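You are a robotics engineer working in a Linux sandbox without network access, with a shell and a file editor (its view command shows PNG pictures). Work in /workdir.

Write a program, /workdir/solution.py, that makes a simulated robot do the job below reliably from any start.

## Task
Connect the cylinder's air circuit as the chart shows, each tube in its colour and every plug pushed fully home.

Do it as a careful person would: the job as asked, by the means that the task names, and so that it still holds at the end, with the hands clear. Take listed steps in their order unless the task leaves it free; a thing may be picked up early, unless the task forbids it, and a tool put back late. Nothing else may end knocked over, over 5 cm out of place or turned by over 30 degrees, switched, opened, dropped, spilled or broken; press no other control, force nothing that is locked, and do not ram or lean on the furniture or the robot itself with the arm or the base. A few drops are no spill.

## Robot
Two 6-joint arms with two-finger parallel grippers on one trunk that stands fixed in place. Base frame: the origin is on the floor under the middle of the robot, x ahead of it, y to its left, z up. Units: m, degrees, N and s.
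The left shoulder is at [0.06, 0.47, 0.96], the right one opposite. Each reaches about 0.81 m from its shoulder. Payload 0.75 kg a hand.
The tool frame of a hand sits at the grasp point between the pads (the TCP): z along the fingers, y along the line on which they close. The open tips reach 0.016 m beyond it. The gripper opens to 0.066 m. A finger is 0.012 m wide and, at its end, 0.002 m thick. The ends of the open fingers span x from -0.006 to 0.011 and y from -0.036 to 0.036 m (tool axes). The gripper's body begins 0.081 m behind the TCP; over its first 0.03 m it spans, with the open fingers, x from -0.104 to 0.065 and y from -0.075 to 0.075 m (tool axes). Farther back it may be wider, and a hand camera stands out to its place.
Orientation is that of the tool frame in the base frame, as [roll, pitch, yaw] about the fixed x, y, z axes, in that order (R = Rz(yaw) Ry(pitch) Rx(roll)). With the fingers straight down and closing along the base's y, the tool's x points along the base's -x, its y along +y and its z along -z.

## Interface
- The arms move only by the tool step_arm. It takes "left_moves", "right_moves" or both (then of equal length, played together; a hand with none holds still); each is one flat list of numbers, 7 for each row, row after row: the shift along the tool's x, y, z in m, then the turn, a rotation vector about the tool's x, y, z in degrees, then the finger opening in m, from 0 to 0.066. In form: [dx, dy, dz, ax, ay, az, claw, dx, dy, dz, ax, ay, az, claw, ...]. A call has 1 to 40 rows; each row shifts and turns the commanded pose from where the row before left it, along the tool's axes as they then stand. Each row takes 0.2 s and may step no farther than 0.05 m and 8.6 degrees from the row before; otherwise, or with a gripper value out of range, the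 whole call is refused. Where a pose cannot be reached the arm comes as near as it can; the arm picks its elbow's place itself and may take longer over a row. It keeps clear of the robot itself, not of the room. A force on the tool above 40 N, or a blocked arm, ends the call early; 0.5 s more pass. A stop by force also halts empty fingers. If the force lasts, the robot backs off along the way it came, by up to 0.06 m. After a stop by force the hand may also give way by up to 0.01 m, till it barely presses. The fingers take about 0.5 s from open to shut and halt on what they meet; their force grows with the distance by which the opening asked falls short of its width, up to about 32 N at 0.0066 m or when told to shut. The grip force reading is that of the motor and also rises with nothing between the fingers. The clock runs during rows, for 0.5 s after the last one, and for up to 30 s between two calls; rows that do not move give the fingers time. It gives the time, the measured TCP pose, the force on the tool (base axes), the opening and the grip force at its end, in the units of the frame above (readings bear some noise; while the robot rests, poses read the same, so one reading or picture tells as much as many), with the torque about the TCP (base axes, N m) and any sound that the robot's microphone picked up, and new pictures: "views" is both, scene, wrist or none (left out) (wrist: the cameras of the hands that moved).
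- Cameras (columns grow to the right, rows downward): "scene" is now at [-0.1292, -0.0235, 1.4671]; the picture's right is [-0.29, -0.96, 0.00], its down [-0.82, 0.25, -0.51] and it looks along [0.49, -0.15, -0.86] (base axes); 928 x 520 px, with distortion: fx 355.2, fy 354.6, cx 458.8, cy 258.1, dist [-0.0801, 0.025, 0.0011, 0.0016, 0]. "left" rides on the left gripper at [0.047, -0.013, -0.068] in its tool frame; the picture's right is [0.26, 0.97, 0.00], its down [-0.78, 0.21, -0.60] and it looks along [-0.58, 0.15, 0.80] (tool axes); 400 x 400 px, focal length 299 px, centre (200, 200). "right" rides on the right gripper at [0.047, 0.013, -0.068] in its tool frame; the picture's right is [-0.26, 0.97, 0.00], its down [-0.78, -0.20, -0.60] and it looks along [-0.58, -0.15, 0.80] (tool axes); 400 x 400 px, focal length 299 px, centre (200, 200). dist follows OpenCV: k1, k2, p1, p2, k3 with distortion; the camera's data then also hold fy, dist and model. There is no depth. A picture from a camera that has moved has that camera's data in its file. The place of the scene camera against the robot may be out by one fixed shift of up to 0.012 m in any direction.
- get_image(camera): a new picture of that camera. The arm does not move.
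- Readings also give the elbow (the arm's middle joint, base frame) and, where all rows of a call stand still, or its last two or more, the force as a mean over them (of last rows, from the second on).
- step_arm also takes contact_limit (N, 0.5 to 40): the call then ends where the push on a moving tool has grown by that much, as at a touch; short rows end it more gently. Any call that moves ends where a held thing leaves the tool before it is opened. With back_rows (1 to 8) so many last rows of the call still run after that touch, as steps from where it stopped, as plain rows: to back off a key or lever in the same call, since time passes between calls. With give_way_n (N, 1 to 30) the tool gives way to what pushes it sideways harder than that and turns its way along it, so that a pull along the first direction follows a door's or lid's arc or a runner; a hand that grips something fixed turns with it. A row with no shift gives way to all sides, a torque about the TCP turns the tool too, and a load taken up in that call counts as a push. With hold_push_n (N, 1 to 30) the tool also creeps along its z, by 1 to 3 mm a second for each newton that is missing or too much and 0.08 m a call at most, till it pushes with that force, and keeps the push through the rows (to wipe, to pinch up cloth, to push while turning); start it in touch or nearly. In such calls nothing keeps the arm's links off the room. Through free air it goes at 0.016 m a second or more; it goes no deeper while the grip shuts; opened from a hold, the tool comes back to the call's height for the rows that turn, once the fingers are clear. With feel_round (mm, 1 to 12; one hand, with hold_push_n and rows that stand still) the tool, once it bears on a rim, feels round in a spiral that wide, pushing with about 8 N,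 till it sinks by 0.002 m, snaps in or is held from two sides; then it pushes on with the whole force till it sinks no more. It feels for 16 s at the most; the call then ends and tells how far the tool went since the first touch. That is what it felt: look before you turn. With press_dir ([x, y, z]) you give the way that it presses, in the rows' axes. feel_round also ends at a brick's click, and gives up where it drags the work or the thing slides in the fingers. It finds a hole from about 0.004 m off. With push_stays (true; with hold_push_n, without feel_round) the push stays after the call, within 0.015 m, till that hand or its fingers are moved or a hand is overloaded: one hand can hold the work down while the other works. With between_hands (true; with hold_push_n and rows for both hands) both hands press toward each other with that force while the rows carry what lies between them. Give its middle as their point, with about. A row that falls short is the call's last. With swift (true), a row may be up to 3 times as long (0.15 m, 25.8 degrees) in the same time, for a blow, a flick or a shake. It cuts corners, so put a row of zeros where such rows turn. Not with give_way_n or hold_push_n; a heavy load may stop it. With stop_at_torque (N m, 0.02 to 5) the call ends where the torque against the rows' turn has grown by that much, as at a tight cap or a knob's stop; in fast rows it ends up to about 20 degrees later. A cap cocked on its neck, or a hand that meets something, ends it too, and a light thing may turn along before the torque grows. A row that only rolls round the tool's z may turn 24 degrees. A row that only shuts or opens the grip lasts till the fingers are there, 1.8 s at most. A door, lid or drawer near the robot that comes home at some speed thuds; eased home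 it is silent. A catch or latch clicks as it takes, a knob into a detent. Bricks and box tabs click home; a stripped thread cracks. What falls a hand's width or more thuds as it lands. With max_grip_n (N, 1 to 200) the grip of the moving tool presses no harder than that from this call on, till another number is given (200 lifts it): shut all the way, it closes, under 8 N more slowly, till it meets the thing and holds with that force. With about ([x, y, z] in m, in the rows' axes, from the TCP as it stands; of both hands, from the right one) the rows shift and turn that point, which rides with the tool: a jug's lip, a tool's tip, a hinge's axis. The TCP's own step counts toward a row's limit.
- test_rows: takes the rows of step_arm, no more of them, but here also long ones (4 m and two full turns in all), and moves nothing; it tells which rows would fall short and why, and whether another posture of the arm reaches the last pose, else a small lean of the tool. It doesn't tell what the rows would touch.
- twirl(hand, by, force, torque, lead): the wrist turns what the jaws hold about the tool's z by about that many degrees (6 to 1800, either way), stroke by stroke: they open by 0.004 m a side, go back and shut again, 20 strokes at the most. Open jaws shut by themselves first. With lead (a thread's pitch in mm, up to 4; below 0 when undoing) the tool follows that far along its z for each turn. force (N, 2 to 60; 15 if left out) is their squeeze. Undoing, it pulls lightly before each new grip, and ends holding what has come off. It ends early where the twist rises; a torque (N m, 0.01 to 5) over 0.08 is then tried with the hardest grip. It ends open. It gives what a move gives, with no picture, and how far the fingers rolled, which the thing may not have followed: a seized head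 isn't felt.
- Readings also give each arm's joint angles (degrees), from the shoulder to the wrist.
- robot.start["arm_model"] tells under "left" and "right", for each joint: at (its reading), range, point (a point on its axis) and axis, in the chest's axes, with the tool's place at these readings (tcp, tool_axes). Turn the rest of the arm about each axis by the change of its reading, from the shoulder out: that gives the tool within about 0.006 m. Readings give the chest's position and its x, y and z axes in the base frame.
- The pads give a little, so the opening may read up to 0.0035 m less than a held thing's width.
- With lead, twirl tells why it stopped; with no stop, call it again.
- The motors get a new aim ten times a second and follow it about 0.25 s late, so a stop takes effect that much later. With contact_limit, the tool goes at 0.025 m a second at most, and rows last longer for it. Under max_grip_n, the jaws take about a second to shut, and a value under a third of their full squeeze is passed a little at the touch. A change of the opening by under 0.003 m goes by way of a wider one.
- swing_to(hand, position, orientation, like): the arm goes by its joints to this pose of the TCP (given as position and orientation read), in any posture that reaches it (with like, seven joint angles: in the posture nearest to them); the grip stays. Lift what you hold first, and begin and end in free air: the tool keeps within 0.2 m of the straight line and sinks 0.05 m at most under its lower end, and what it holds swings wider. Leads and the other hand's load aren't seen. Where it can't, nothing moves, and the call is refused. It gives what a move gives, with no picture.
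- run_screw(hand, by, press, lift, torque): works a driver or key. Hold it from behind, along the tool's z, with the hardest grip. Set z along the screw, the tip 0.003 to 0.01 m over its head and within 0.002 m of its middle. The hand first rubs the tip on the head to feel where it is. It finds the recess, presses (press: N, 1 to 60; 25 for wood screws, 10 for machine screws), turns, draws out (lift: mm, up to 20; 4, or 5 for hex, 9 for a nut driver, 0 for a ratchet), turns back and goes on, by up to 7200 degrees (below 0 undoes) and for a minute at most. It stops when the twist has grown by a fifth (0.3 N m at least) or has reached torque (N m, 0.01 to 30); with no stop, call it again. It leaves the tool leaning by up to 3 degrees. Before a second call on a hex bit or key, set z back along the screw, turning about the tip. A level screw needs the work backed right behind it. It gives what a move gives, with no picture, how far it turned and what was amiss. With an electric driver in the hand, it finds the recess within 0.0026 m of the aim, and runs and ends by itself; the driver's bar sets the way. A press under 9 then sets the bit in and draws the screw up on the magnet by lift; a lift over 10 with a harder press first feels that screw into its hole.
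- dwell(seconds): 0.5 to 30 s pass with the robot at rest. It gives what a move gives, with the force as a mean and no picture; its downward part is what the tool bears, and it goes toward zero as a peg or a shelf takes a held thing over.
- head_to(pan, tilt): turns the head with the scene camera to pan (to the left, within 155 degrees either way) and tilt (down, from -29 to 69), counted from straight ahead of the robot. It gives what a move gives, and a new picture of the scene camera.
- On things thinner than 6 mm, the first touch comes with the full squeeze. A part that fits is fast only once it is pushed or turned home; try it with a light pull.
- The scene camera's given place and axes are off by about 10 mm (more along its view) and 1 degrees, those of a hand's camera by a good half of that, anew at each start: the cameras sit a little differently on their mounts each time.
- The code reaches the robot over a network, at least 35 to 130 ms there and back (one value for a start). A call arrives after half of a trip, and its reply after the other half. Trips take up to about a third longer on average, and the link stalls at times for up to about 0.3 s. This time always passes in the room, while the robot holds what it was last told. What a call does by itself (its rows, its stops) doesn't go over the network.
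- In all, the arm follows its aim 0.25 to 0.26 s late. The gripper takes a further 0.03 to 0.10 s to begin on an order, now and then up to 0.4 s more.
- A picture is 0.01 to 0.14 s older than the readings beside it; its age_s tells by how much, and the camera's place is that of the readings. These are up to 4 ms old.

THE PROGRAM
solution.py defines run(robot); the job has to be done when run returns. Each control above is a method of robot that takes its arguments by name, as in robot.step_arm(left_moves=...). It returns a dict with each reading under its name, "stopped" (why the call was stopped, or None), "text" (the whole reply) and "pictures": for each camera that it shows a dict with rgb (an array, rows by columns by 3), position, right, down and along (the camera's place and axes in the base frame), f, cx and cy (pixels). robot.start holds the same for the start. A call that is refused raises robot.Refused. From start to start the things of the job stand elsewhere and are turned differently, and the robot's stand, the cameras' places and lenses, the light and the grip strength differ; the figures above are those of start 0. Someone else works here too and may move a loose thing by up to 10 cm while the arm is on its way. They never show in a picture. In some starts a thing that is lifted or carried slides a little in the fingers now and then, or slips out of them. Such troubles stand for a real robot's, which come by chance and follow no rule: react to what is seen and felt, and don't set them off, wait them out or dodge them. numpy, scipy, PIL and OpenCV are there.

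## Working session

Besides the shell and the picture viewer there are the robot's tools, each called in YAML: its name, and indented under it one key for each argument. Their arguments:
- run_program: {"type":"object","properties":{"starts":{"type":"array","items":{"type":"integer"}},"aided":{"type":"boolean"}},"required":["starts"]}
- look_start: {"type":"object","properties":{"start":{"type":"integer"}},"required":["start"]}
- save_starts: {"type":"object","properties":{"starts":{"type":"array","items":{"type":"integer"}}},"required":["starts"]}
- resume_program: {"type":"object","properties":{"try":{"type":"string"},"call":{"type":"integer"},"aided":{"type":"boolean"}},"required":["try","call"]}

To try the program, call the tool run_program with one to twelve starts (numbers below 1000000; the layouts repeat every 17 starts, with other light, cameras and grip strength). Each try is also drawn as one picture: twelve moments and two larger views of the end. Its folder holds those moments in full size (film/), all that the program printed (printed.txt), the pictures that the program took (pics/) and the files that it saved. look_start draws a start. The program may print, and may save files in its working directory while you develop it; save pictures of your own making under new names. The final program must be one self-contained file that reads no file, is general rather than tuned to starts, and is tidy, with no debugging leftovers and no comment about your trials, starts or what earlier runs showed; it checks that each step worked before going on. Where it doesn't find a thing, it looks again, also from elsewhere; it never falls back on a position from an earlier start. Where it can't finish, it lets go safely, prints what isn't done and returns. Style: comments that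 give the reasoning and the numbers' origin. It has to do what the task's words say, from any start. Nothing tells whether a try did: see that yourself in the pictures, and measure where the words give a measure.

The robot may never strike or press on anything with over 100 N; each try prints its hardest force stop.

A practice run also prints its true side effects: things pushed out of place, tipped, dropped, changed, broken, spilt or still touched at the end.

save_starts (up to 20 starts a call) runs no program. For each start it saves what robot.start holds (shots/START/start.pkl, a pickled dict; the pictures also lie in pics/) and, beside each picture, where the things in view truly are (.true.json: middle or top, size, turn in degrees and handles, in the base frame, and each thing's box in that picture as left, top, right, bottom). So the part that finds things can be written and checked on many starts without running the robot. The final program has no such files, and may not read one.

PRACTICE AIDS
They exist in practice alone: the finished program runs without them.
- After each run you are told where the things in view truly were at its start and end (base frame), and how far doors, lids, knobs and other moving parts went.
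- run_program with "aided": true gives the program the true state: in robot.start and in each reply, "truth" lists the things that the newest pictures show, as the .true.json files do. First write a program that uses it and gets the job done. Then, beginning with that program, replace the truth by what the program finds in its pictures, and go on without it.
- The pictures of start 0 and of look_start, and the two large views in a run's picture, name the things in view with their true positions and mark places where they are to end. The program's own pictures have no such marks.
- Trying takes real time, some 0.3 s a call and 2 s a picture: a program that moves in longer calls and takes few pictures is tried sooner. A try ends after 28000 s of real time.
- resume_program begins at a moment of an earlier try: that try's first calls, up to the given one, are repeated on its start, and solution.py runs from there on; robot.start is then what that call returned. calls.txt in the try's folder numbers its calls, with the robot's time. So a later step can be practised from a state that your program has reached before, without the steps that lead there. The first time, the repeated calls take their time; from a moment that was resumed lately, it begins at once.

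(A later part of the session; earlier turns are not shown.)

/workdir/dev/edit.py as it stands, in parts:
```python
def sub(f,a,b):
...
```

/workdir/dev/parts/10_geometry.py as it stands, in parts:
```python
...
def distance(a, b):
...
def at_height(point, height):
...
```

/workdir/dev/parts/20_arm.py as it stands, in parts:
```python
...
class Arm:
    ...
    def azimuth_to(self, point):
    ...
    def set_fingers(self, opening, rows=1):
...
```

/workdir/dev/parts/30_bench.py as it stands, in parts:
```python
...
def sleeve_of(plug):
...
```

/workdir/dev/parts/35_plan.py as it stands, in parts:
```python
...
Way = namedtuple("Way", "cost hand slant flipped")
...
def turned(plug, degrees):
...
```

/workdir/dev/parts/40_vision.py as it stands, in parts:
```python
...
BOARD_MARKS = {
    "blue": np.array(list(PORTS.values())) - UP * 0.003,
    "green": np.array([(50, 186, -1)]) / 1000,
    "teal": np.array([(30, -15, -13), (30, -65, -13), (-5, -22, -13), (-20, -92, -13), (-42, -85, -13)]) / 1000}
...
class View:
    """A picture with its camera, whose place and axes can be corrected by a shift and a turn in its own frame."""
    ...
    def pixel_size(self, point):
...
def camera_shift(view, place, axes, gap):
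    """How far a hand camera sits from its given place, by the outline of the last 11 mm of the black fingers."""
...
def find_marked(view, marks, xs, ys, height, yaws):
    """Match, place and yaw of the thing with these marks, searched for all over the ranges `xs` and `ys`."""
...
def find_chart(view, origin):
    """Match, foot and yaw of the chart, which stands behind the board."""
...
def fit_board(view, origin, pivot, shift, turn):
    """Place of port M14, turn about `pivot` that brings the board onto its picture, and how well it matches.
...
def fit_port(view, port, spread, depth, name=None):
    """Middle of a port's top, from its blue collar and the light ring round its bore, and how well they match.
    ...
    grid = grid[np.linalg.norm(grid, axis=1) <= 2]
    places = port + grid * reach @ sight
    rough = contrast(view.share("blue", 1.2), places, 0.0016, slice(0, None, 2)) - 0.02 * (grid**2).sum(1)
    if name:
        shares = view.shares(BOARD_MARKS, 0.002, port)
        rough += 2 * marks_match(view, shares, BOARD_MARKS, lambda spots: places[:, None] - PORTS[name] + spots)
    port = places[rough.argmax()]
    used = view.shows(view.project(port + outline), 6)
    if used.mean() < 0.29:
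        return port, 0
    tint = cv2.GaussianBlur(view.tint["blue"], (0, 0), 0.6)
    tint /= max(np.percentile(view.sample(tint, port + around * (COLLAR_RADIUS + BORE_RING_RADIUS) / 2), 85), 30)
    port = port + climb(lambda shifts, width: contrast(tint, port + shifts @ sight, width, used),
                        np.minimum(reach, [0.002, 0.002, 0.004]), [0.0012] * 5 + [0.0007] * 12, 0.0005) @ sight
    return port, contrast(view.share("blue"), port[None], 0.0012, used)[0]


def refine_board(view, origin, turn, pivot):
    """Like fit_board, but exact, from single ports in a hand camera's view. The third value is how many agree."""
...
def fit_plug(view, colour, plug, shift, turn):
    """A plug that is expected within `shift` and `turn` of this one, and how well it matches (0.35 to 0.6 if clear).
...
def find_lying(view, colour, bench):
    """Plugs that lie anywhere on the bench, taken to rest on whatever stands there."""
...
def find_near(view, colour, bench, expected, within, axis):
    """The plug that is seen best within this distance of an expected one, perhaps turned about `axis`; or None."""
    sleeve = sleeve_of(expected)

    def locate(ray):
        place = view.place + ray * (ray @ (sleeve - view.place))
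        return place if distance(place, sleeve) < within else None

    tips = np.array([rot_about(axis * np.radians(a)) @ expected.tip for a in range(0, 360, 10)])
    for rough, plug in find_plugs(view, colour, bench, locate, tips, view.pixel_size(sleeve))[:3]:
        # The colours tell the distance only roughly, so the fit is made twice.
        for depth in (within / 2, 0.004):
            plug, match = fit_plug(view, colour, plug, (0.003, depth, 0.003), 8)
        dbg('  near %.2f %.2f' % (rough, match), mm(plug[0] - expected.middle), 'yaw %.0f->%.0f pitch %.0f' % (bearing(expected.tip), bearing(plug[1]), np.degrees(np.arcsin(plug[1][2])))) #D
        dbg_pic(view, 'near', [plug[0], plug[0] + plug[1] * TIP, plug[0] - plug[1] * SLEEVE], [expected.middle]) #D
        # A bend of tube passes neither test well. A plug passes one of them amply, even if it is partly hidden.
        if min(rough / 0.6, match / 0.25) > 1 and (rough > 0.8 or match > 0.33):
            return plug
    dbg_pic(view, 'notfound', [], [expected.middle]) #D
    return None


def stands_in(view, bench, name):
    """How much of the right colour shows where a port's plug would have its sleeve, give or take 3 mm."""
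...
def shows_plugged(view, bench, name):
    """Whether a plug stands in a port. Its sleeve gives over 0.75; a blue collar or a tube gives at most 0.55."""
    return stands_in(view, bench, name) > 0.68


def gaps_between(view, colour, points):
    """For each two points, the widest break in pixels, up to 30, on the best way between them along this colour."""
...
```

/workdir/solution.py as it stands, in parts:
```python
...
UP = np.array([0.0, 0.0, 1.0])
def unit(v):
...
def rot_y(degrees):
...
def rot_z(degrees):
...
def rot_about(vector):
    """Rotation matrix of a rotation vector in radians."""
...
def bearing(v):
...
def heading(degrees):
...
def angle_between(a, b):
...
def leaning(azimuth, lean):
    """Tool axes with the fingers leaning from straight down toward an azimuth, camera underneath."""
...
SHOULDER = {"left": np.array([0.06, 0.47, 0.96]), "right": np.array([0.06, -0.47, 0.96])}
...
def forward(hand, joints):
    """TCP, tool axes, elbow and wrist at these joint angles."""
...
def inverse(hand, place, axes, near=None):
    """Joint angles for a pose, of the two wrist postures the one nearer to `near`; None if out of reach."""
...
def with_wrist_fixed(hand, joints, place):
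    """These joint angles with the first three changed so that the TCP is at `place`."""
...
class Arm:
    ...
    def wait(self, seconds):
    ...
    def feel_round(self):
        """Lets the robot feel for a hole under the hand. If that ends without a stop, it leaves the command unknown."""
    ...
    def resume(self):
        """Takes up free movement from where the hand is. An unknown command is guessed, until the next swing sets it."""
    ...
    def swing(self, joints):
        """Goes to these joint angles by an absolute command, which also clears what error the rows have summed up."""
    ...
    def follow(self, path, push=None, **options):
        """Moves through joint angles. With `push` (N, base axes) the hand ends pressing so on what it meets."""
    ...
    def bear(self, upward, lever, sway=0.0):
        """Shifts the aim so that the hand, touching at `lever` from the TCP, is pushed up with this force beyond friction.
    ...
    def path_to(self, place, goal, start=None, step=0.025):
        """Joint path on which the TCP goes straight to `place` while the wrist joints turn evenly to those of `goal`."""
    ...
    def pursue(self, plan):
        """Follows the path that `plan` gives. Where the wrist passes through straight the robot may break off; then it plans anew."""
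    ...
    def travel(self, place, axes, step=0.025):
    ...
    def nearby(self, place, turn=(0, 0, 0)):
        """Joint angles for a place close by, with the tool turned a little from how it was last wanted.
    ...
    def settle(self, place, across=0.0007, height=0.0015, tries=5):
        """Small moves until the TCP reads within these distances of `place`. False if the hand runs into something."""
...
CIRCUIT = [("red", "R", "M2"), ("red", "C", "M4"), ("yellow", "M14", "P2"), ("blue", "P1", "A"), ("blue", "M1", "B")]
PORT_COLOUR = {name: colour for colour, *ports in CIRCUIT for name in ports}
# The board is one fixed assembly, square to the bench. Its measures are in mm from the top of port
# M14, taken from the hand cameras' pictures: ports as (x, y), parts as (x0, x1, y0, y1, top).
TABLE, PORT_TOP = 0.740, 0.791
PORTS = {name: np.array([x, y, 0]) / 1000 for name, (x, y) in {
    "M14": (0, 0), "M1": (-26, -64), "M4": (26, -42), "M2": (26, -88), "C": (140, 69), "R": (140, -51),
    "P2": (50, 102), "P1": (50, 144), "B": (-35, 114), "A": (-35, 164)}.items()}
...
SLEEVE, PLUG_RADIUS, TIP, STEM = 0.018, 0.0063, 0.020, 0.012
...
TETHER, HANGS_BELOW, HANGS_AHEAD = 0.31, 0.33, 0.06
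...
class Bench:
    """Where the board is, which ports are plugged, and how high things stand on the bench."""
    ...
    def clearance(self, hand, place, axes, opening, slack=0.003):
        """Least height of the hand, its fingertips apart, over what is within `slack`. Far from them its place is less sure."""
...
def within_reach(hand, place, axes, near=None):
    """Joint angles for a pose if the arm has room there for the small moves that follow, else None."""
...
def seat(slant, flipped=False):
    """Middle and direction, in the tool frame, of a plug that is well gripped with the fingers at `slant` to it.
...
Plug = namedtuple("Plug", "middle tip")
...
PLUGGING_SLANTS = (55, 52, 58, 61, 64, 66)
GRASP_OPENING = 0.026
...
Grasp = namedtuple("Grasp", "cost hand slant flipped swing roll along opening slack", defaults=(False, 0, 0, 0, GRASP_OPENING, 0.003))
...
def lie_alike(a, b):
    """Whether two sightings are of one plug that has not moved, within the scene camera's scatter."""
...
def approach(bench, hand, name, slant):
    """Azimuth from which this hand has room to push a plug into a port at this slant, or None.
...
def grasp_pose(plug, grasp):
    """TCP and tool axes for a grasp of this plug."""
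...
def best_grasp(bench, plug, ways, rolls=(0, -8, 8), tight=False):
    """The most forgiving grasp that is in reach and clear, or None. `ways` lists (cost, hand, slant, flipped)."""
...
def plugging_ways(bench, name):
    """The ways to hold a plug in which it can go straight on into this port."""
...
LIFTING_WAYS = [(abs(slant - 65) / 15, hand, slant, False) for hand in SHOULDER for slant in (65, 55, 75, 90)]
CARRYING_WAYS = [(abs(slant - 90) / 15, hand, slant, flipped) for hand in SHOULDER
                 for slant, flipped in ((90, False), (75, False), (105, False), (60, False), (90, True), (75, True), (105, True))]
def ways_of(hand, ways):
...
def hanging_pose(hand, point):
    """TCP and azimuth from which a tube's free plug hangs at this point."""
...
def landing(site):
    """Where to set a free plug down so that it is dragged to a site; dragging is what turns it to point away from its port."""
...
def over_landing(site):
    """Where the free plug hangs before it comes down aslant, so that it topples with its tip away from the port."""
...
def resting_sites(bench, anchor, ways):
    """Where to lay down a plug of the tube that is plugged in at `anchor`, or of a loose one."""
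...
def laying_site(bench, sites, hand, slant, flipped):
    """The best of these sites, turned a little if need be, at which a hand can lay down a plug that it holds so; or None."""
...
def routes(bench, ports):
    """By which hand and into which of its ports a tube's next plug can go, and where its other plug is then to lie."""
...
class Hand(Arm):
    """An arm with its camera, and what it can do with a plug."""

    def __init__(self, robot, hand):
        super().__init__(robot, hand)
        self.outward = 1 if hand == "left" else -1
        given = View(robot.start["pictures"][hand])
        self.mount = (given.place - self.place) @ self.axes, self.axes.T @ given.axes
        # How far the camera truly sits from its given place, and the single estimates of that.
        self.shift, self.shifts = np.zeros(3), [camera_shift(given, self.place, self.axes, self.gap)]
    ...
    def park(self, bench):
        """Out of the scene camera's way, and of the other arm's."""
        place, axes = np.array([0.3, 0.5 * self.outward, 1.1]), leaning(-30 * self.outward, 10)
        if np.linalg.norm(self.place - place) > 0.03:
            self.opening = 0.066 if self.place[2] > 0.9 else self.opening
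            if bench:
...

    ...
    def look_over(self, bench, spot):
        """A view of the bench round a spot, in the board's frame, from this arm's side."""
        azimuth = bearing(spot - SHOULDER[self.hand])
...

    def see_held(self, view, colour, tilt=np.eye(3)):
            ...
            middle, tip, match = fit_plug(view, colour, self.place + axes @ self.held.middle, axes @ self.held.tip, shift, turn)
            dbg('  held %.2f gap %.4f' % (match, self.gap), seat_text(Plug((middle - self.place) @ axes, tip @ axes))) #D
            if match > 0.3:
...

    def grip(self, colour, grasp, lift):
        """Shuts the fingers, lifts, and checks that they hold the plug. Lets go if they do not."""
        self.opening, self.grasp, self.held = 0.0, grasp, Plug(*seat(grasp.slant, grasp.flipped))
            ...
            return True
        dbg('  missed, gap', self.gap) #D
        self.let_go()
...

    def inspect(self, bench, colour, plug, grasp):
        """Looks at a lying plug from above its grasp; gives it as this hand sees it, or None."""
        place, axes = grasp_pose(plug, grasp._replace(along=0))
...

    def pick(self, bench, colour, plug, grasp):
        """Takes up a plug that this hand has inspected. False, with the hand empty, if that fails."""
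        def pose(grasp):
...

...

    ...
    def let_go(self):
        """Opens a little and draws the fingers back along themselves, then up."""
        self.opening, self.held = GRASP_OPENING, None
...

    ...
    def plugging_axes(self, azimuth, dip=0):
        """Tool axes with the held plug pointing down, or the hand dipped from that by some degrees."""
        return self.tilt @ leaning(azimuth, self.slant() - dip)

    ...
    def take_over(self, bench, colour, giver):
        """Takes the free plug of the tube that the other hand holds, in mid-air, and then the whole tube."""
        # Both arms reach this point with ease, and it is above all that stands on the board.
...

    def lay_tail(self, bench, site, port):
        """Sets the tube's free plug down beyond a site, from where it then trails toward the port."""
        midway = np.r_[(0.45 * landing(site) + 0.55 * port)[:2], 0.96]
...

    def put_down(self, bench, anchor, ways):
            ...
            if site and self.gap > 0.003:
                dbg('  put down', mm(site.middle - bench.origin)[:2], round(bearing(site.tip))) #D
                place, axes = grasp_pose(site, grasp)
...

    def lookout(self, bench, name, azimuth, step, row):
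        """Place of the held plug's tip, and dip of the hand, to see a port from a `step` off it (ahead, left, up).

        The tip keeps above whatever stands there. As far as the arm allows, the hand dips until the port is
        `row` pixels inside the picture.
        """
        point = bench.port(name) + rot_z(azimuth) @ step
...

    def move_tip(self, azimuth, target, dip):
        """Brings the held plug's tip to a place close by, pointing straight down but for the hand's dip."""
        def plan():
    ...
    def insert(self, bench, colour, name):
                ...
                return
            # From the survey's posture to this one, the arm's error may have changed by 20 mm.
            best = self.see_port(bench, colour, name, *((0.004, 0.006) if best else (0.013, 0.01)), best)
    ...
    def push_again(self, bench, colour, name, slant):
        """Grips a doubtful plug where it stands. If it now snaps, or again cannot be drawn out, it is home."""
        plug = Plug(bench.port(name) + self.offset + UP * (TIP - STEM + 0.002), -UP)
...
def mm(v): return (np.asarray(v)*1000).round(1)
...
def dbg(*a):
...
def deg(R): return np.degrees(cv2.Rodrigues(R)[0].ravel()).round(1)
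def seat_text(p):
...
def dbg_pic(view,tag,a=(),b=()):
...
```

```bash
cd /workdir/dev && python3 - <<'E'
from edit import sub
sub('40_vision.py','''Its sleeve gives over 0.75; a blue collar or a tube gives at most 0.55.''','''Its sleeve gives about 0.8; a blue collar or a tube gives at most 0.6.''')
sub('40_vision.py','''    if used.mean() < 0.29:
''','''    # With less than a third of the outline in the picture, the middle would be a guess.
    if used.sum() < 16:
''')
sub('40_vision.py','''        if min(rough / 0.6, match / 0.25) > 1 and (rough > 0.8 or match > 0.33):
''','''        if (rough > 0.8 and match > 0.25) or (rough > 0.6 and match > 0.33):
''')
E
cat > parts/50_hand.py <<'E'
# ---------------------------------------------------------------------------------------------------- The hands

# A port in clear view matches 0.35 to 0.7; what is no port matches up to 0.2.
NO_PORT, LEAST_PORT = 0.2, 0.27
# From right above, a port lies on the picture's border. So it is measured from behind and beside, where it shows
# whole next to the plug. A tube may hang in the way, so each attempt looks from another place and settles for
# a poorer match. As (behind, outward, above, least match), for the plug's tip.
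LOOKOUTS = ((0.035, 0.013, 0.018, 0.38), (0.045, -0.016, 0.026, 0.33),
            (0.03, 0.022, 0.014, 0.3), (0.05, 0, 0.03, LEAST_PORT))
# Both arms reach this point with ease, and a plug that hangs there is above all that stands on the board.
MEETING_POINT = np.array([0.33, 0, 0.88])
# The finger gap reads 11.5 mm on a sleeve, 13.5 on a nut, about 5 on a stem or tube, and under 3 on nothing.
EMPTY_GAP, SLEEVE_GAP, WIDEST_GAP = 0.003, 0.0102, 0.0145


class Hand(Arm):
    """An arm with its camera, and what it can do with a plug."""

    def __init__(self, robot, hand):
        super().__init__(robot, hand)
        self.outward = 1 if hand == "left" else -1
        given = View(robot.start["pictures"][hand])
        self.camera_place, self.camera_axes = (given.place - self.place) @ self.axes, self.axes.T @ given.axes
        # How far the camera truly sits from its given place, and the single estimates of that.
        self.shift, self.shifts = np.zeros(3), [camera_shift(given, self.place, self.axes, self.gap)]
        # How the board appears to this arm in its plugging posture: shifted by `offset`, turned by `tilt`.
        self.offset, self.tilt = np.zeros(3), NO_TURN
        # The held plug in the tool frame, how it was grasped, and which way it last slid off a port.
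        self.held, self.grasp, self.slid = None, None, np.zeros(3)

    def look(self, tilt=NO_TURN):
        """A new view, with a known error of the hand's orientation taken out. It also tells where the hand now is."""
        view = View(self.robot.get_image(camera=self.hand)["pictures"][self.hand])
        self.axes = view.axes @ self.camera_axes.T
        self.place = view.place - self.axes @ self.camera_place
        self.joints = with_wrist_fixed(self.hand, self.joints, self.place)
        if not self.held and len(self.shifts) < 12:
            # Something dark behind a fingertip spoils an estimate, so the one that most others agree with is taken.
            self.shifts.append(camera_shift(view, self.place, self.axes, self.gap))
            self.shift = min(self.shifts, key=lambda one: sum(min(distance(one, o), 0.002) for o in self.shifts))
            dbg('  shift', mm(self.shifts[-1]), mm(self.shift)) #D
        view.place = self.place + tilt.T @ (view.place + view.axes @ self.shift - self.place)
        view.axes = tilt.T @ view.axes
        return view

    def carry(self, bench, place, axes, height=0.0, step=0.04):
        """Up, across and down to a pose, crossing at `height` or as much higher as clears the bench by 0.02 m."""
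        def is_clear(joints):
            return bench.clearance(self.hand, *forward(self.hand, joints)[:2], self.opening) > 0.02

        def plan():
            goal = inverse(self.hand, place, axes, self.joints)
            if goal is None:
                return None
            for level in (height or min(self.place[2], place[2])) + np.arange(0, 0.25, 0.02):
                up = self.path_to(at_height(self.place, max(self.place[2], level)), self.joints, self.joints, step)
                across = self.path_to(at_height(place, max(place[2], level)), goal, up[-1], step)
                if all(map(is_clear, up[-1:] + across[:-1])):
                    break
            return up + across + self.path_to(place, goal, across[-1], ROW_SHIFT / 2)

        return self.pursue(plan)

    def park(self, bench):
        """Out of the scene camera's way, and of the other arm's."""
        place, axes = np.array([0.3, 0.5 * self.outward, 1.1]), leaning(-30 * self.outward, 10)
        if distance(self.place, place) > 0.03:
            # Down among the plugs there is no room to open wide.
            if self.place[2] > 0.9:
                self.opening = WIDE_OPEN
            if bench:
                self.carry(bench, place, axes, 1.0, 0.048)
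            self.swing(inverse(self.hand, place, axes))
            self.set_fingers(WIDE_OPEN)

    def study_fingers(self, openings):
        """Looks at the empty fingers at these openings, and so in front of different things. Gives the last view."""
        for opening in openings:
            self.set_fingers(opening, rows=2)
            view = self.look()
        return view

    def survey(self, bench):
        """Learns where this arm's readings put the board, from nearly its plugging posture. True if it is seen."""
        # Three ports fit any pose; only more than that are a check.
        centre, most = bench.origin + BOARD_MIDDLE, 3
        self.study_fingers((0.045, 0.025))
        for turn in (0, 15, -15):
            azimuth = self.azimuth_to(centre) + turn
            self.carry(bench, centre - heading(azimuth) * 0.17 + UP * 0.13, leaning(azimuth, 25))
            view = self.study_fingers((WIDE_OPEN,) if turn else (0.025, 0.045, WIDE_OPEN))
            origin, tilt, _ = fit_board(view, bench.origin, self.place, 0.012, 1.5)
            origin, tilt, count = refine_board(view, origin, tilt, self.place)
            dbg('survey', self.hand, 'shift', mm(self.shift), mm(origin - bench.origin), deg(tilt), count) #D
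            dbg_pic(view, 'survey', [self.place + tilt @ (origin + p - self.place) for p in PORTS.values()]) #D
            if count > most and distance(origin, bench.origin) < 0.05:
                self.offset, self.tilt, most = origin - bench.origin, tilt, count
            if most > 5:
                break
        return most > 3

    def look_over(self, bench, spot):
        """A view of the bench round a spot, in the board's frame, from this arm's side."""
        azimuth = self.azimuth_to(spot)
        self.carry(bench, spot - heading(azimuth) * 0.16 + UP * 0.18, leaning(azimuth, 5))
        view = self.look(self.tilt)
        view.place = view.place - self.offset
        return view

    def see_lying(self, bench, colour, expected, within):
        """The plug that lies within this distance of an expected one, as this hand sees it; or None."""
        view = self.look()
        plug = find_near(view, colour, bench, expected, within, UP)
        if plug:
            # A finger that hides part of the sleeve makes it look thin, and so too far off.
            ray = unit(plug.middle - view.place)
            beyond = (plug.middle - expected.middle) @ ray
            if beyond > 0.7 * within:
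                return Plug(plug.middle - ray * beyond, plug.tip)
        return plug

    def see_held(self, view, colour, tilt=NO_TURN):
        """Finds the plug between the fingers anew, as it may have slid. False if none is there."""
        axes = tilt.T @ self.axes
        expected = Plug(self.place + axes @ self.held.middle, axes @ self.held.tip)
        for shift, turn in ((0.002, 4), (0.006, 10)):
            plug, match = fit_plug(view, colour, expected, shift, turn)
            dbg('  held %.2f gap %.4f' % (match, self.gap), seat_text(Plug((plug.middle - self.place) @ axes, plug.tip @ axes))) #D
            if match > 0.3:
                self.held = Plug((plug.middle - self.place) @ axes, plug.tip @ axes)
                return True
        dbg_pic(view, 'notheld') #D
        return False

    def grip(self, colour, grasp, lift):
        """Shuts the fingers, lifts, and checks that they hold the plug. Lets go if they do not."""
        self.grasp, self.held = grasp, seat(grasp.slant, grasp.flipped)
        self.set_fingers(0.0)
        holds = (EMPTY_GAP if grasp.along else SLEEVE_GAP) < self.gap < WIDEST_GAP
        if holds and lift:
            holds = self.follow([self.nearby(self.place + UP * lift)])
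        # Held by its stem or tube, a plug is only fetched out, and need not be measured.
        if holds and (grasp.along or self.see_held(self.look(), colour)):
            return True
        dbg('  missed, gap', self.gap) #D
        self.let_go()
        return False

    def let_go(self):
        """Opens a little and draws the fingers back along themselves, then up."""
        self.held = None
        self.set_fingers(GRASP_OPENING)
        back = self.place - self.axes[:, 2] * 0.035 + UP * 0.01
        self.follow([self.nearby(back), self.nearby(back + UP * 0.04)])

    def inspect(self, bench, colour, plug, grasp):
        """Looks at a lying plug from above its grasp; gives it as this hand sees it, or None."""
        place, axes = grasp_pose(plug, grasp._replace(along=0))
        self.opening = 0.05
        if not self.carry(bench, place + UP * 0.07, axes, 0.95):
            return None
        # The errors of the scene camera and of this arm's readings may add up to 0.035 m.
        return self.see_lying(bench, colour, plug, 0.035)

    def pick(self, bench, colour, plug, grasp):
        """Takes up a plug that this hand has inspected. False, with the hand empty, if that fails."""
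        def pose(plug, grasp):
            # Following a tip that is raised by more than 5 degrees would bring the gripper's motor down on the table.
            tip = unit(heading(bearing(plug.tip)) + UP * np.clip(plug.tip[2], -0.26, 0.09))
            return grasp_pose(Plug(plug.middle, tip), grasp)

        # The fingers are wider open for the close look, so as not to hide the sleeve.
        self.opening = 0.033
        place, axes = pose(plug, grasp._replace(along=0))
        plug = self.travel(place + UP * 0.022, axes) and self.see_lying(bench, colour, plug, 0.015)
        if not plug:
            return False
        self.opening, place = grasp.opening, pose(plug, grasp)[0]
        if grasp.opening < GRASP_OPENING:
            self.set_fingers(grasp.opening)
            self.settle(place + UP * 0.02, 0.001, 0.003)
        if self.settle(place + UP * 0.009, 0.001, 0.003):
            self.follow([self.nearby(place)], press=0)
            if self.place[2] > place[2] + 0.001 and self.force[2] < 8:
                self.follow([self.nearby(place)], press=2)
        dbg('  down', mm(self.place - place), self.force) #D
        # Any higher, and the fingertips would not reach the plug's axis: they have landed on something.
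        return self.place[2] < place[2] + 0.007 and not self.reply["stopped"] and self.grip(colour, grasp, 0.025)

    def see_upright(self, bench, colour, plug, azimuth, within, steady):
        """A plug that hangs or stands near this one, or None. It may swing, so it is seen twice within `steady`."""
        for look in range(6):
            view, before = self.look(self.tilt), plug
            plug = find_near(view, colour, bench, before, max(within / (1 + look), 0.015), heading(azimuth))
            if not plug or angle_between(plug.tip, -UP) > 45:
                return None
            if look and distance(plug.middle, before.middle) < steady:
                break
            self.wait(0.8)
        return plug

    def take_upright(self, bench, colour, plug, azimuth, slant, stages):
        """Grips a plug that hangs or stands tip down. `stages` are (distance to look from, how far off it may be)."""
        ahead = heading(azimuth)
        for stage, (short, within) in enumerate(stages):
            axes = leaning(azimuth, slant + np.degrees(np.arcsin(-plug.tip @ ahead)))
            place, axes = plug.middle - axes @ seat(slant).middle + (UP * 0.3 - ahead) * short, self.tilt @ axes
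            arrived = self.travel(place, axes, 0.015) if stage else self.carry(bench, place, axes)
            plug = arrived and self.see_upright(bench, colour, plug, azimuth, within, 0.002 + short / 20)
            if not plug:
                return False
        place = plug.middle - self.tilt.T @ self.axes @ seat(slant).middle
        return self.settle(place, 0.001, 0.001) and self.grip(colour, Grasp(0, self.hand, slant), 0)

    def to_tip(self, axes):
        """From the TCP to the held plug's tip, when the tool's axes read so."""
        return self.tilt.T @ axes @ (self.held.middle + self.held.tip * TIP)

    def tip_place(self):
        return self.place + self.to_tip(self.axes)

    def slant(self):
        return np.degrees(np.arctan2(self.held.tip[0], self.held.tip[2]))

    def holds_well(self):
        """Whether the plug still sits so that it can be plugged in: within 8 degrees of the ways that are planned."""
        return self.gap > 0.008 and self.slant() < max(PLUGGING_SLANTS) + 8 and abs(self.held.tip[1]) < 0.14

    def plugging_axes(self, azimuth, dip=0):
        """Tool axes with the held plug pointing down, or the hand dipped from that by some degrees."""
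        return self.tilt @ leaning(azimuth, self.slant() - dip)

    def hang(self, bench, point):
        """Lifts the whole tube, brings its free plug to hang at this point, and lets its swinging die down."""
        place, azimuth = hanging_pose(self.hand, point)
        done = self.carry(bench, place, self.plugging_axes(azimuth), 1.15)
        self.wait(2)
        return done

    def take_over(self, bench, colour, giver):
        """Takes the free plug of the tube that the other hand holds, in mid-air, and then the whole tube."""
        azimuth, stages = self.azimuth_to(MEETING_POINT), ((0.13, 0.12), (0.04, 0.03), (0, 0.02))
        if not giver.hang(bench, MEETING_POINT):
            return False
        if not self.take_upright(bench, colour, Plug(MEETING_POINT, -UP), azimuth, 53, stages):
            return False
        # The hands now change heights, so that the plug which is let go already hangs from its tube.
        if self.travel(at_height(self.place - heading(azimuth) * 0.08, 1.17), self.axes):
            giver.travel(at_height(giver.place, 0.925), giver.axes)
        if self.gap < EMPTY_GAP:
            self.let_go()
            return False
        giver.let_go()
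        giver.park(bench)
        return True

    def lay_tail(self, bench, site, port):
        """Sets the tube's free plug down beyond a site, from where it then trails toward the port."""
        midway = at_height(0.45 * landing(site) + 0.55 * port, 0.96)
        axes = self.plugging_axes(self.azimuth_to(midway))
        return self.hang(bench, over_landing(site)) and self.travel(midway, axes, 0.015)

    def lay_at(self, bench, site, grasp, height):
        """Lowers the held plug onto a site. It comes from behind, so that its tube trails. True if it got there."""
        place, axes = grasp_pose(site, grasp)
        starts = [place - site.tip * back + UP * (0.07 + back / 2) for back in (0.1, 0.05, 0)]
        above = next((point for point in starts if within_reach(self.hand, point, axes)), starts[-1])
        if not (self.carry(bench, above, axes, height) and self.travel(place + UP * 0.02, axes)):
            return False
        self.follow([self.nearby(place + UP * 0.004)])
        return True

    def put_down(self, bench, anchor, ways):
        """Lays the held plug where it is well grasped in one of these ways, or else where this hand gets it again."""
        way = Way(0, self.hand, self.grasp.slant, self.grasp.flipped)
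        for wanted in (ways, ways_of(self.hand, CARRYING_WAYS)):
            _, site = laying_site(bench, resting_sites(bench, anchor, wanted), way) or (0, None)
            dbg('  put down', site and (mm(site.middle - bench.origin)[:2], round(bearing(site.tip))), self.gap) #D
            # A loose tube is lifted clear of the board; one that is plugged in would not reach so high.
            if site and self.gap > EMPTY_GAP and self.lay_at(bench, site, Grasp(*way), 0.88 if anchor else 1.1):
                break
        self.let_go()

    def lookout(self, bench, name, azimuth, step, row):
        """Place of the held plug's tip, and dip of the hand, to see a port from a `step` off it (ahead, left, up).

        The tip keeps above whatever stands there. As far as the arm allows, the hand dips until the port
        is `row` pixels inside the picture, whose middle is row 200 at a focal length of 299.
        """
        point = bench.port(name) + rot_z(azimuth) @ step
        point[2] = max(point[2], bench.height(point, 0.012) + 0.006)
        point, port, chosen = point + self.offset, bench.port(name) + self.offset, 0
        for dip in range(0, 19, 3):
            axes = self.plugging_axes(azimuth, dip)
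            place, chosen_axes = point - self.to_tip(axes), self.tilt.T @ axes
            if not within_reach(self.hand, place, axes):
                break
            chosen, camera = dip, place + chosen_axes @ (self.camera_place + self.camera_axes @ self.shift)
            _, down, along = (port - camera) @ chosen_axes @ self.camera_axes
            if down / along > (row - 200) / 299:
                break
        return point, chosen

    def move_tip(self, azimuth, target, dip):
        """Brings the held plug's tip to a place close by, pointing straight down but for the hand's dip."""
        def plan():
            turn = np.cross(self.tilt.T @ self.axes @ self.held.tip, rot_z(azimuth) @ rot_y(dip) @ -UP)
            return [self.nearby(target - rot_about(turn) @ self.to_tip(self.axes), turn)]

        return self.pursue(plan)

    def see_port(self, bench, colour, name, spread, depth, best):
        """Looks at the held plug and the port, and corrects the board's offset by it. Gives the best match so far."""
        view, expected = self.look(self.tilt), bench.port(name) + self.offset
        if not self.see_held(view, colour, self.tilt):
            return best
        port, match = fit_port(view, expected, spread, depth, name)
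        dbg('  port', name, '%.2f' % match, mm(port - bench.port(name) - self.offset), 'tip', mm(self.tip_place() - port), 'tilt', (mm(self.tilt.T @ self.axes @ self.held.tip)[:2] * 0.057).round(1)) #D
        dbg_pic(view, 'port' + name, [port + heading(a) * 0.0075 for a in range(0, 360, 30)], [self.tip_place()]) #D
        if match < LEAST_PORT:
            return best
        # A partly hidden port still shows its direction well, but not its distance.
        best, ray = max(best, match), unit(port - view.place)
        trust = ((match - NO_PORT) / (best - NO_PORT)) ** 2
        self.offset = port - bench.port(name) - ray * (ray @ (port - expected)) * (1 - trust)
        return best

    def insert(self, bench, colour, name):
        """Pushes the held plug into a port, which is then plugged or doubtful, and lets go. Else it keeps the plug."""
        azimuth, best = approach(bench, self.hand, name, max(self.grasp.slant, self.slant() - 5)), 0
        self.slid = np.zeros(3)
        for behind, aside, above, least in LOOKOUTS:
            if azimuth is None or not self.holds_well():
                return
            point, dip = self.lookout(bench, name, azimuth, [-behind, aside * self.outward, above], 50)
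            axes = self.plugging_axes(azimuth, dip)
            if not self.carry(bench, point - self.to_tip(axes), axes, 0.86):
                return
            # From the survey's posture to this one, the arm's error may have changed by 20 mm.
            best = self.see_port(bench, colour, name, *((0.004, 0.006) if best else (0.013, 0.01)), best)
            closer = self.lookout(bench, name, azimuth, [-0.018, aside * self.outward, 0.007], 32)
            if not (best and self.holds_well() and self.move_tip(azimuth, *closer)):
                continue
            best = self.see_port(bench, colour, name, 0.002, 0.004, best)
            if best < least or not self.move_tip(azimuth, bench.port(name) + self.offset + UP * 0.006, 0):
                continue
            self.see_port(bench, colour, name, 0.0015, 0.0002, best)
            # A plug that has slipped out of the fingers here may have been left standing in the port.
            if (self.find_bore(bench.port(name) + self.offset) and self.push_home()) or self.gap < EMPTY_GAP:
                (bench.plugged if self.snapped else bench.doubtful).add(name)
                self.let_go()
                return

    def find_bore(self, port):
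        """From just above a port, lowers the held plug's stem into its bore. If it misses, rises and gives False."""
        # If the stem slid off the collar before, it had been set down too far that way.
        place, self.snapped = port - self.slid * 0.002 - self.to_tip(self.axes), False
        self.settle(place + UP * 0.004)
        dbg('  settled', mm(self.tip_place() - port)) #D
        self.follow([self.nearby(place - UP * 0.006)], press=0)
        dbg('  touch', mm(self.tip_place() - port), self.force) #D
        touch = (self.tip_place() - port)[2]
        if touch > -0.004:
            self.feel_round()
            dbg('  felt', mm(self.tip_place() - port), self.force, (self.reply['stopped'] or '')[28:60]) #D
        # In the bore, the tip reads within 1 mm to the side and, as the arm yields, 2.5 +- 2 mm ahead. What
        # sinks three or four times as far out has slid down beside the port.
        miss = self.tip_place() - port
        ahead, aside, height = miss @ rot_z(bearing(self.axes[:, 2]))
        sunk, centred = height < max(touch, -0.001) - 0.003, abs(ahead - 0.0025) < 0.007 and abs(aside) < 0.005
        if self.snapped or (sunk and centred):
            return True
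        self.slid = heading(bearing(miss)) * (not centred)
        return not self.draw_up()

    def draw_up(self):
        """Pulls the held plug up, rocking it, until its stem is clear of a bore. False if it stays fast."""
        lever, low = self.to_tip(self.axes), self.place[2]
        for force in (3, 6, 9, 12):
            self.bear(-force, lever, 6)
            dbg('  pull', force, mm(self.place[2] - low), (self.force @ rot_z(bearing(self.axes[:, 2]))).round(1)) #D
            if self.place[2] > low + STEM:
                self.resume()
                self.follow([self.nearby(at_height(self.place, low + 0.045))])
                if not self.command_known:
                    self.swing(self.wanted)
                return True
        return False

    def push_home(self):
        """Pushes the held plug, which stands in a bore, until it snaps; else draws it out. True if it stays in."""
        lever = self.to_tip(self.axes)
        z0 = self.place.copy() #D

        def push(*steps):
            for force, sway in steps:
                if not self.snapped:
                    self.bear(force, lever, sway)
                    dbg('  bear', force, sway, mm((self.place - z0) @ rot_z(bearing(self.axes[:, 2]))), (self.force @ rot_z(bearing(self.axes[:, 2]))).round(1)) #D

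        # The latch takes about 10 N. A plug that needs more is bound by a side force, which swaying frees.
        # Above 18 N it starts to slide in the fingers, so that is kept for one that will not come out either.
        push((9, 0), (12, 0), (12, 9), (15, 9), (18, 9))
        if not self.snapped and self.draw_up():
            return False
        push((12, 9), (17, 9), (22, 6))
        self.bear(0, lever)
        self.resume()
        return True

    def push_again(self, bench, colour, name, slant):
        """Grips a doubtful plug where it stands. If it now snaps, or again cannot be drawn out, it is home."""
        plug = Plug(bench.port(name) + self.offset + UP * (TIP - STEM + 0.002), -UP)
        azimuth = approach(bench, self.hand, name, slant)
        self.opening, self.snapped = GRASP_OPENING, False
        if not self.take_upright(bench, colour, plug, azimuth, slant, ((0.035, 0.02), (0.01, 0.012))):
            return
        if self.push_home():
            bench.plugged.add(name)
            self.let_go()
        else:
            self.insert(bench, colour, name)


E
cat > parts/60_job.py <<'E'
# ---------------------------------------------------------------------------------------------------- The job

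# What may be a plug, and the doubt of it, which counts like a cost. Below SURE there is none to speak of.
Sighting = namedtuple("Sighting", "doubt plug")
SURE, HOPELESS = 2, 25
Move = namedtuple("Move", "cost kind sighting grasp ways route")
# Each further handling is a further chance of a slip, and weighs more than an awkward grasp.
EFFORT = {"plug in": 0, "hand over": 5, "lay down": 9}
# A tube takes two steps if all goes well.
MOST_STEPS = 20


class Job:
    """Decides on each next step from new pictures, and has the hands carry it out."""

    def __init__(self, robot):
        self.robot = robot
        self.hands = {side: Hand(robot, side) for side in SHOULDER}
        self.bench, self.scene_shift, self.scene_turn = None, np.zeros(3), NO_TURN
        # The moves made so far, the plugs as the hands' cameras saw them, and the places where those saw none.
        self.tried, self.inspected, self.absent = [], [], []
        # For each colour, where its plugs lay before the present tube was taken up.
        self.lay_before = {colour: [] for colour in PORT_COLOUR.values()}

    def park(self):
        for hand in self.hands.values():
            hand.park(self.bench)

    def scene(self):
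        """A view of the whole bench. The chart stands loose, so it is found anew each time."""
        self.park()
        view = View(self.robot.get_image(camera="scene")["pictures"]["scene"], self.scene_shift, self.scene_turn)
        match, *chart = find_chart(view, self.bench.origin)
        dbg('chart %.2f' % match, mm(chart[0] - self.bench.origin), chart[1], *['%s %.2f' % (n + '*' * (n in self.bench.plugged), stands_in(view, self.bench, n)) for n in PORTS]) #D
        # Its thin lines match about 0.4.
        if match > 0.2:
            self.bench.chart, self.bench.chart_yaw = chart
        return view

    def views(self):
        """The scene camera's view and then, for as long as more are asked for, the hands' views from either side."""
        yield self.scene()
        for hand in self.hands.values():
            for aside in (0.05, 0.28):
                yield hand.look_over(self.bench, self.bench.origin + BOARD_MIDDLE + [0.01, aside * hand.outward, 0])
            hand.park(self.bench)

    def survey(self):
        """Finds board and chart, and brings the three cameras into agreement about them. True if that worked."""
        self.park()
        for pan, tilt in ((0, 48), (8, 42), (-8, 54)):
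            view = View(self.robot.head_to(pan=pan, tilt=tilt)["pictures"]["scene"])
            # The board is looked for wherever both arms could work on it.
            origin = find_marked(view, BOARD_MARKS, (0.25, 0.65), (-0.35, 0.3), PORT_TOP, [0])[1]
            origin, turn, match = fit_board(view, origin, view.place, 0.008, 0.8)
            if match > 0.5:
                break
        else:
            return False
        # The board is level and of known height, so what the fit says otherwise is the camera's error.
        given, shift, origin = view.axes, UP * (PORT_TOP - origin[2]), at_height(origin, PORT_TOP)
        view.axes, view.place = turn.T @ given, view.place + shift
        _, chart, yaw = find_chart(view, origin)
        self.bench = Bench(origin, chart, yaw)
        for hand in self.hands.values():
            if not hand.survey(self.bench):
                return False
            hand.park(self.bench)
        # The two arms together know better where the board is than the scene camera does.
        error = np.mean([hand.offset for hand in self.hands.values()], 0) * [1, 1, 0]
        self.bench = Bench(origin + error, chart + error, yaw)
        for hand in self.hands.values():
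            hand.offset -= error
        self.scene_shift, self.scene_turn = (shift + error) @ given, given.T @ view.axes
        dbg('bench', self.bench.origin.round(3), 'scene error', mm(error), [mm(h.offset) for h in self.hands.values()]) #D
        return True

    def sightings(self, view, colour):
        """The six likeliest lying plugs of a colour on this bench."""
        bench, found = self.bench, []
        for match, plug in find_lying(view, colour, bench):
            if match < 0.45 or np.any(np.abs(plug.middle - bench.origin - [0.03, 0.04, 0])[:2] > [0.29, 0.55]):
                continue
            # A bend of tube matches better from close by, and where it arches over the board.
            if view.pixel_size(plug.middle) < 0.0015:
                beyond_doubt = 0.9
            else:
                beyond_doubt = 0.8 if bench.height(plug.middle) > TABLE else 0.64
            doubt = 30 * max(beyond_doubt - match, 0) + 10 * sum(distance(plug.middle, p) < 0.012 for p in self.absent)
            tip = next((seen.tip for seen in reversed(self.inspected) if lie_alike(seen, plug)), plug.tip)
            if doubt < HOPELESS and len(found) < 6:
                found.append(Sighting(doubt, Plug(plug.middle, tip)))
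        dbg_pic(view, 'scene_' + colour, [p.middle + p.tip * d for c, p in found for d in (0, 0.02) if c < 2], [p.middle for c, p in found if c >= 2]) #D
        return found

    def without_loose_tube(self, view, colour, anchor, found):
        """These sightings without the plugs of the other tube of their colour, which is still loose.

        Those lie as they lay. If they have been moved, a line of colour still joins them to each other better
        than to the port. Unless both are thus known, the rest count by how well they are joined to the port.
        """
        sure = np.array([doubt < SURE for doubt, _ in found])
        loose = np.array([any(lie_alike(plug, old) for old in self.lay_before[colour]) for _, plug in found])
        gaps = gaps_between(view, colour, [self.bench.port(anchor) + UP * 0.02] + [sleeve_of(p) for _, p in found])
        if (loose & sure).sum() < 2:
            to_mate = np.where(sure & ~np.eye(len(found), dtype=bool), gaps[1:, 1:], np.inf).min(1)
            loose |= to_mate < gaps[0, 1:]
        weight = 2 if (loose & sure).sum() < 2 else 0
        dbg('  loose', *['%.1f (%d,%d) %s %d;' % (c, *mm(p.middle - self.bench.origin)[:2], 'L' * int(l), g) for (c, p), l, g in zip(found, loose, gaps[0, 1:])]) #D
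        return [Sighting(doubt + weight * gap, plug)
                for (doubt, plug), gap, is_loose in zip(found, gaps[0, 1:], loose) if not is_loose]

    def next_plugs(self, view, colour, anchor):
        """The sightings that can be the next plug: any of its colour, or with an `anchor`, that tube's other end."""
        bench, found = self.bench, self.sightings(view, colour)
        if not anchor:
            return found
        if found and sum(c == colour and name not in bench.plugged for name, c in PORT_COLOUR.items()) > 1:
            found = self.without_loose_tube(view, colour, anchor, found)
        # Pulled straight, a tube reaches 0.06 m farther than it lies by itself.
        return [seen for seen in found if distance(seen.plug.middle, bench.port(anchor)) < TETHER + 0.06]

    def moves(self, sightings, ports):
        """All that can be done next with one of these plugs: plug it in, hand its tube over, or lay it elsewhere."""
        bench, anchor, found = self.bench, self.bench.anchor(ports), []
        lifts = [(seen, way, best_grasp(bench, seen.plug, [way], tight=True))
                 for seen, way in product(sightings, CARRYING_WAYS)]

        def add(kind, seen, grasp, ways, route, site_cost=0):
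            cost = EFFORT[kind] + seen.doubt + grasp.cost + route.cost + site_cost
            found.append(Move(cost, kind, seen, grasp, ways, route))

        for route in routes(bench, ports):
            kinds = {"plug in": route.ways}
            if not anchor:
                kinds["hand over"] = [way for way in LIFTING_WAYS if way.hand != route.hand]
            for seen, (kind, ways) in product(sightings, kinds.items()):
                if grasp := best_grasp(bench, seen.plug, ways):
                    add(kind, seen, grasp, ways, route)
            sites = resting_sites(bench, anchor, route.ways)
            laying = {way: laying_site(bench, sites, way) for way in CARRYING_WAYS}
            for seen, way, grasp in lifts:
                if grasp and laying[way]:
                    add("lay down", seen, grasp, [way], route, laying[way][0])
        return found

    def setback(self, move):
        """What was tried before, and has not brought the plug home, gives way to other moves; most at one place."""
        return sum(1 + 4 * lie_alike(old.sighting.plug, move.sighting.plug) for old in self.tried
                   if (old.kind, old.grasp.hand, old.route.port) == (move.kind, move.grasp.hand, move.route.port))

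    def choose(self, colour, ports):
        """The best next move for a tube, or None. Looks from further places until that move's plug is beyond doubt."""
        anchor, moves, move = self.bench.anchor(ports), [], None
        for count, view in enumerate(self.views()):
            sightings = self.next_plugs(view, colour, anchor)
            dbg('scene', colour, *['%.1f (%d,%d) %d;' % (c, *mm(p.middle - self.bench.origin)[:2], bearing(p.tip)) for c, p in sightings]) #D
            if not anchor:
                self.lay_before[colour] = (self.lay_before[colour] if count else []) + [plug for _, plug in sightings]
            moves += self.moves(sightings, ports) if sightings else []
            move = min(moves, key=lambda move: move.cost + self.setback(move), default=None)
            if move and move.sighting.doubt < SURE:
                break
        self.park()
        return move

    def take(self, move, colour):
        """Has the move's hand look closely at the plug and pick it up. True if it then holds it."""
        bench, picker, plug = self.bench, self.hands[move.grasp.hand], move.sighting.plug
        seen = picker.inspect(bench, colour, plug, move.grasp)
        if not seen:
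            self.absent.append(plug.middle)
            return False
        # The scene camera tells best how far the plug lies from the board, the hand's camera how it is turned.
        inspected = Plug(plug.middle, heading(bearing(seen.tip)))
        self.inspected.append(inspected)
        grasp = best_grasp(bench, inspected, ways_of(picker.hand, move.ways), tight=move.kind == "lay down")
        if not grasp and angle_between(inspected.tip, plug.tip) < 5:
            grasp = move.grasp
        dbg('  grasp', grasp and tuple(grasp[1:])) #D
        if not grasp:
            return False
        if not picker.pick(bench, colour, seen, grasp):
            bench.missed.append((inspected, grasp))
            return False
        return True

    def make(self, move, colour):
        """Carries out a move as far as it goes well. A plug that is only to be laid down stays in the hand."""
        bench, route, hand = self.bench, move.route, self.hands[move.route.hand]
        self.tried.append(move)
        if not self.take(move, colour) or move.kind == "lay down":
            return
        if move.kind == "hand over" and not hand.take_over(bench, colour, self.hands[move.grasp.hand]):
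            return
        if not route.site or hand.lay_tail(bench, route.site, bench.port(route.port)):
            hand.insert(bench, colour, route.port)

    def empty_hands(self, ports, ways):
        """Lays a plug that is still held where it is well grasped in one of these ways."""
        for hand in self.hands.values():
            if hand.held:
                hand.put_down(self.bench, self.bench.anchor(ports), ways)

    def settle_doubt(self, colour, ports, name):
        """Has the nearer hand try the plug that may stand in a port."""
        bench = self.bench
        bench.doubtful.discard(name)
        bench.plugged.discard(name)
        ways = plugging_ways(bench, name)
        dbg('RECHECK', name, ways[:1]) #D
        if ways:
            way = min(ways, key=lambda way: way.cost + 10 * distance(bench.port(name), SHOULDER[way.hand]))
            self.park()
            self.hands[way.hand].push_again(bench, colour, name, way.slant)
            self.empty_hands(ports, ways)

    def advance(self, colour, ports):
        """One step toward connecting a tube. It begins and ends with empty hands."""
        bench = self.bench
        self.empty_hands(ports, CARRYING_WAYS)
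        if doubted := [name for name in ports if name in bench.doubtful]:
            self.settle_doubt(colour, ports, doubted[0])
        elif move := self.choose(colour, ports):
            dbg('MOVE', colour, move.kind, move.route.hand, move.route.port, '%.1f' % move.cost, tuple(move.grasp[1:]), mm(move.sighting.plug.middle - bench.origin), move.route.site and (mm(move.route.site.middle - bench.origin)[:2], round(bearing(move.route.site.tip)))) #D
            self.make(move, colour)
            self.empty_hands(ports, move.route.ways)
        else:
            # A plug that lies nowhere may already stand in its port.
            view = self.scene()
            bench.doubtful |= {name for name in set(ports) - bench.plugged if shows_plugged(view, bench, name)}

    def check_pops(self, ports):
        """After a pop, doubts the plugs that no longer show in their ports, or else those of the handled tube."""
        if any(hand.popped for hand in self.hands.values()):
            bench, view = self.bench, self.scene()
            missing = {name for name in bench.plugged if not shows_plugged(view, bench, name)}
            bench.doubtful |= missing or bench.plugged & set(ports)
            for hand in self.hands.values():
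                hand.popped = False

    def unfinished(self):
        return [tube for tube in CIRCUIT if not set(tube[1:]) <= self.bench.plugged - self.bench.doubtful]

    def connect_all(self):
        """Works on the first tube that is not done, until each is done or has used up its steps."""
        steps = dict.fromkeys(CIRCUIT, 0)
        while tubes := [tube for tube in self.unfinished() if steps[tube] < MOST_STEPS]:
            colour, *ports = tubes[0]
            steps[tubes[0]] += 1
            try:
                self.advance(colour, ports)
                self.check_pops(ports)
            except Exception as error:
                import traceback; dbg('!! EXC', traceback.format_exc()) #D
                # The next step starts from new pictures, so one that breaks off need not end the job.
                print(f"A step with the {colour} tube broke off: {error}")

    def withdraw(self):
        """Leaves the hands open, empty and clear of the bench."""
        for hand in self.hands.values():
            if hand.held:
                hand.let_go()
        self.park()


def run(robot):
    job = Job(robot)
    if not any(job.survey() for _ in range(2)):
        job.withdraw()
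        print("Not done: the board was not found, so no tube is connected.")
        return
    job.connect_all()
    job.withdraw()
    for colour, *ports in job.unfinished():
        print(f"Not done: the {colour} tube between {ports[0]} and {ports[1]}.")
E
./build.sh && awk 'length>120{print FNR": "length}' ../solution.py; wc ../solution.py; ./build.sh dev; python3 names.py
```

```text
 1751 12207 91935 ../solution.py
undefined set() unused {'dbg_touch', 'dbg_scene', 'LOG', 'start_no', 'plugs', 'dbg_seated', 'dump_pics', 'said', 'snap', '__getattr__', 'M14S'}
```

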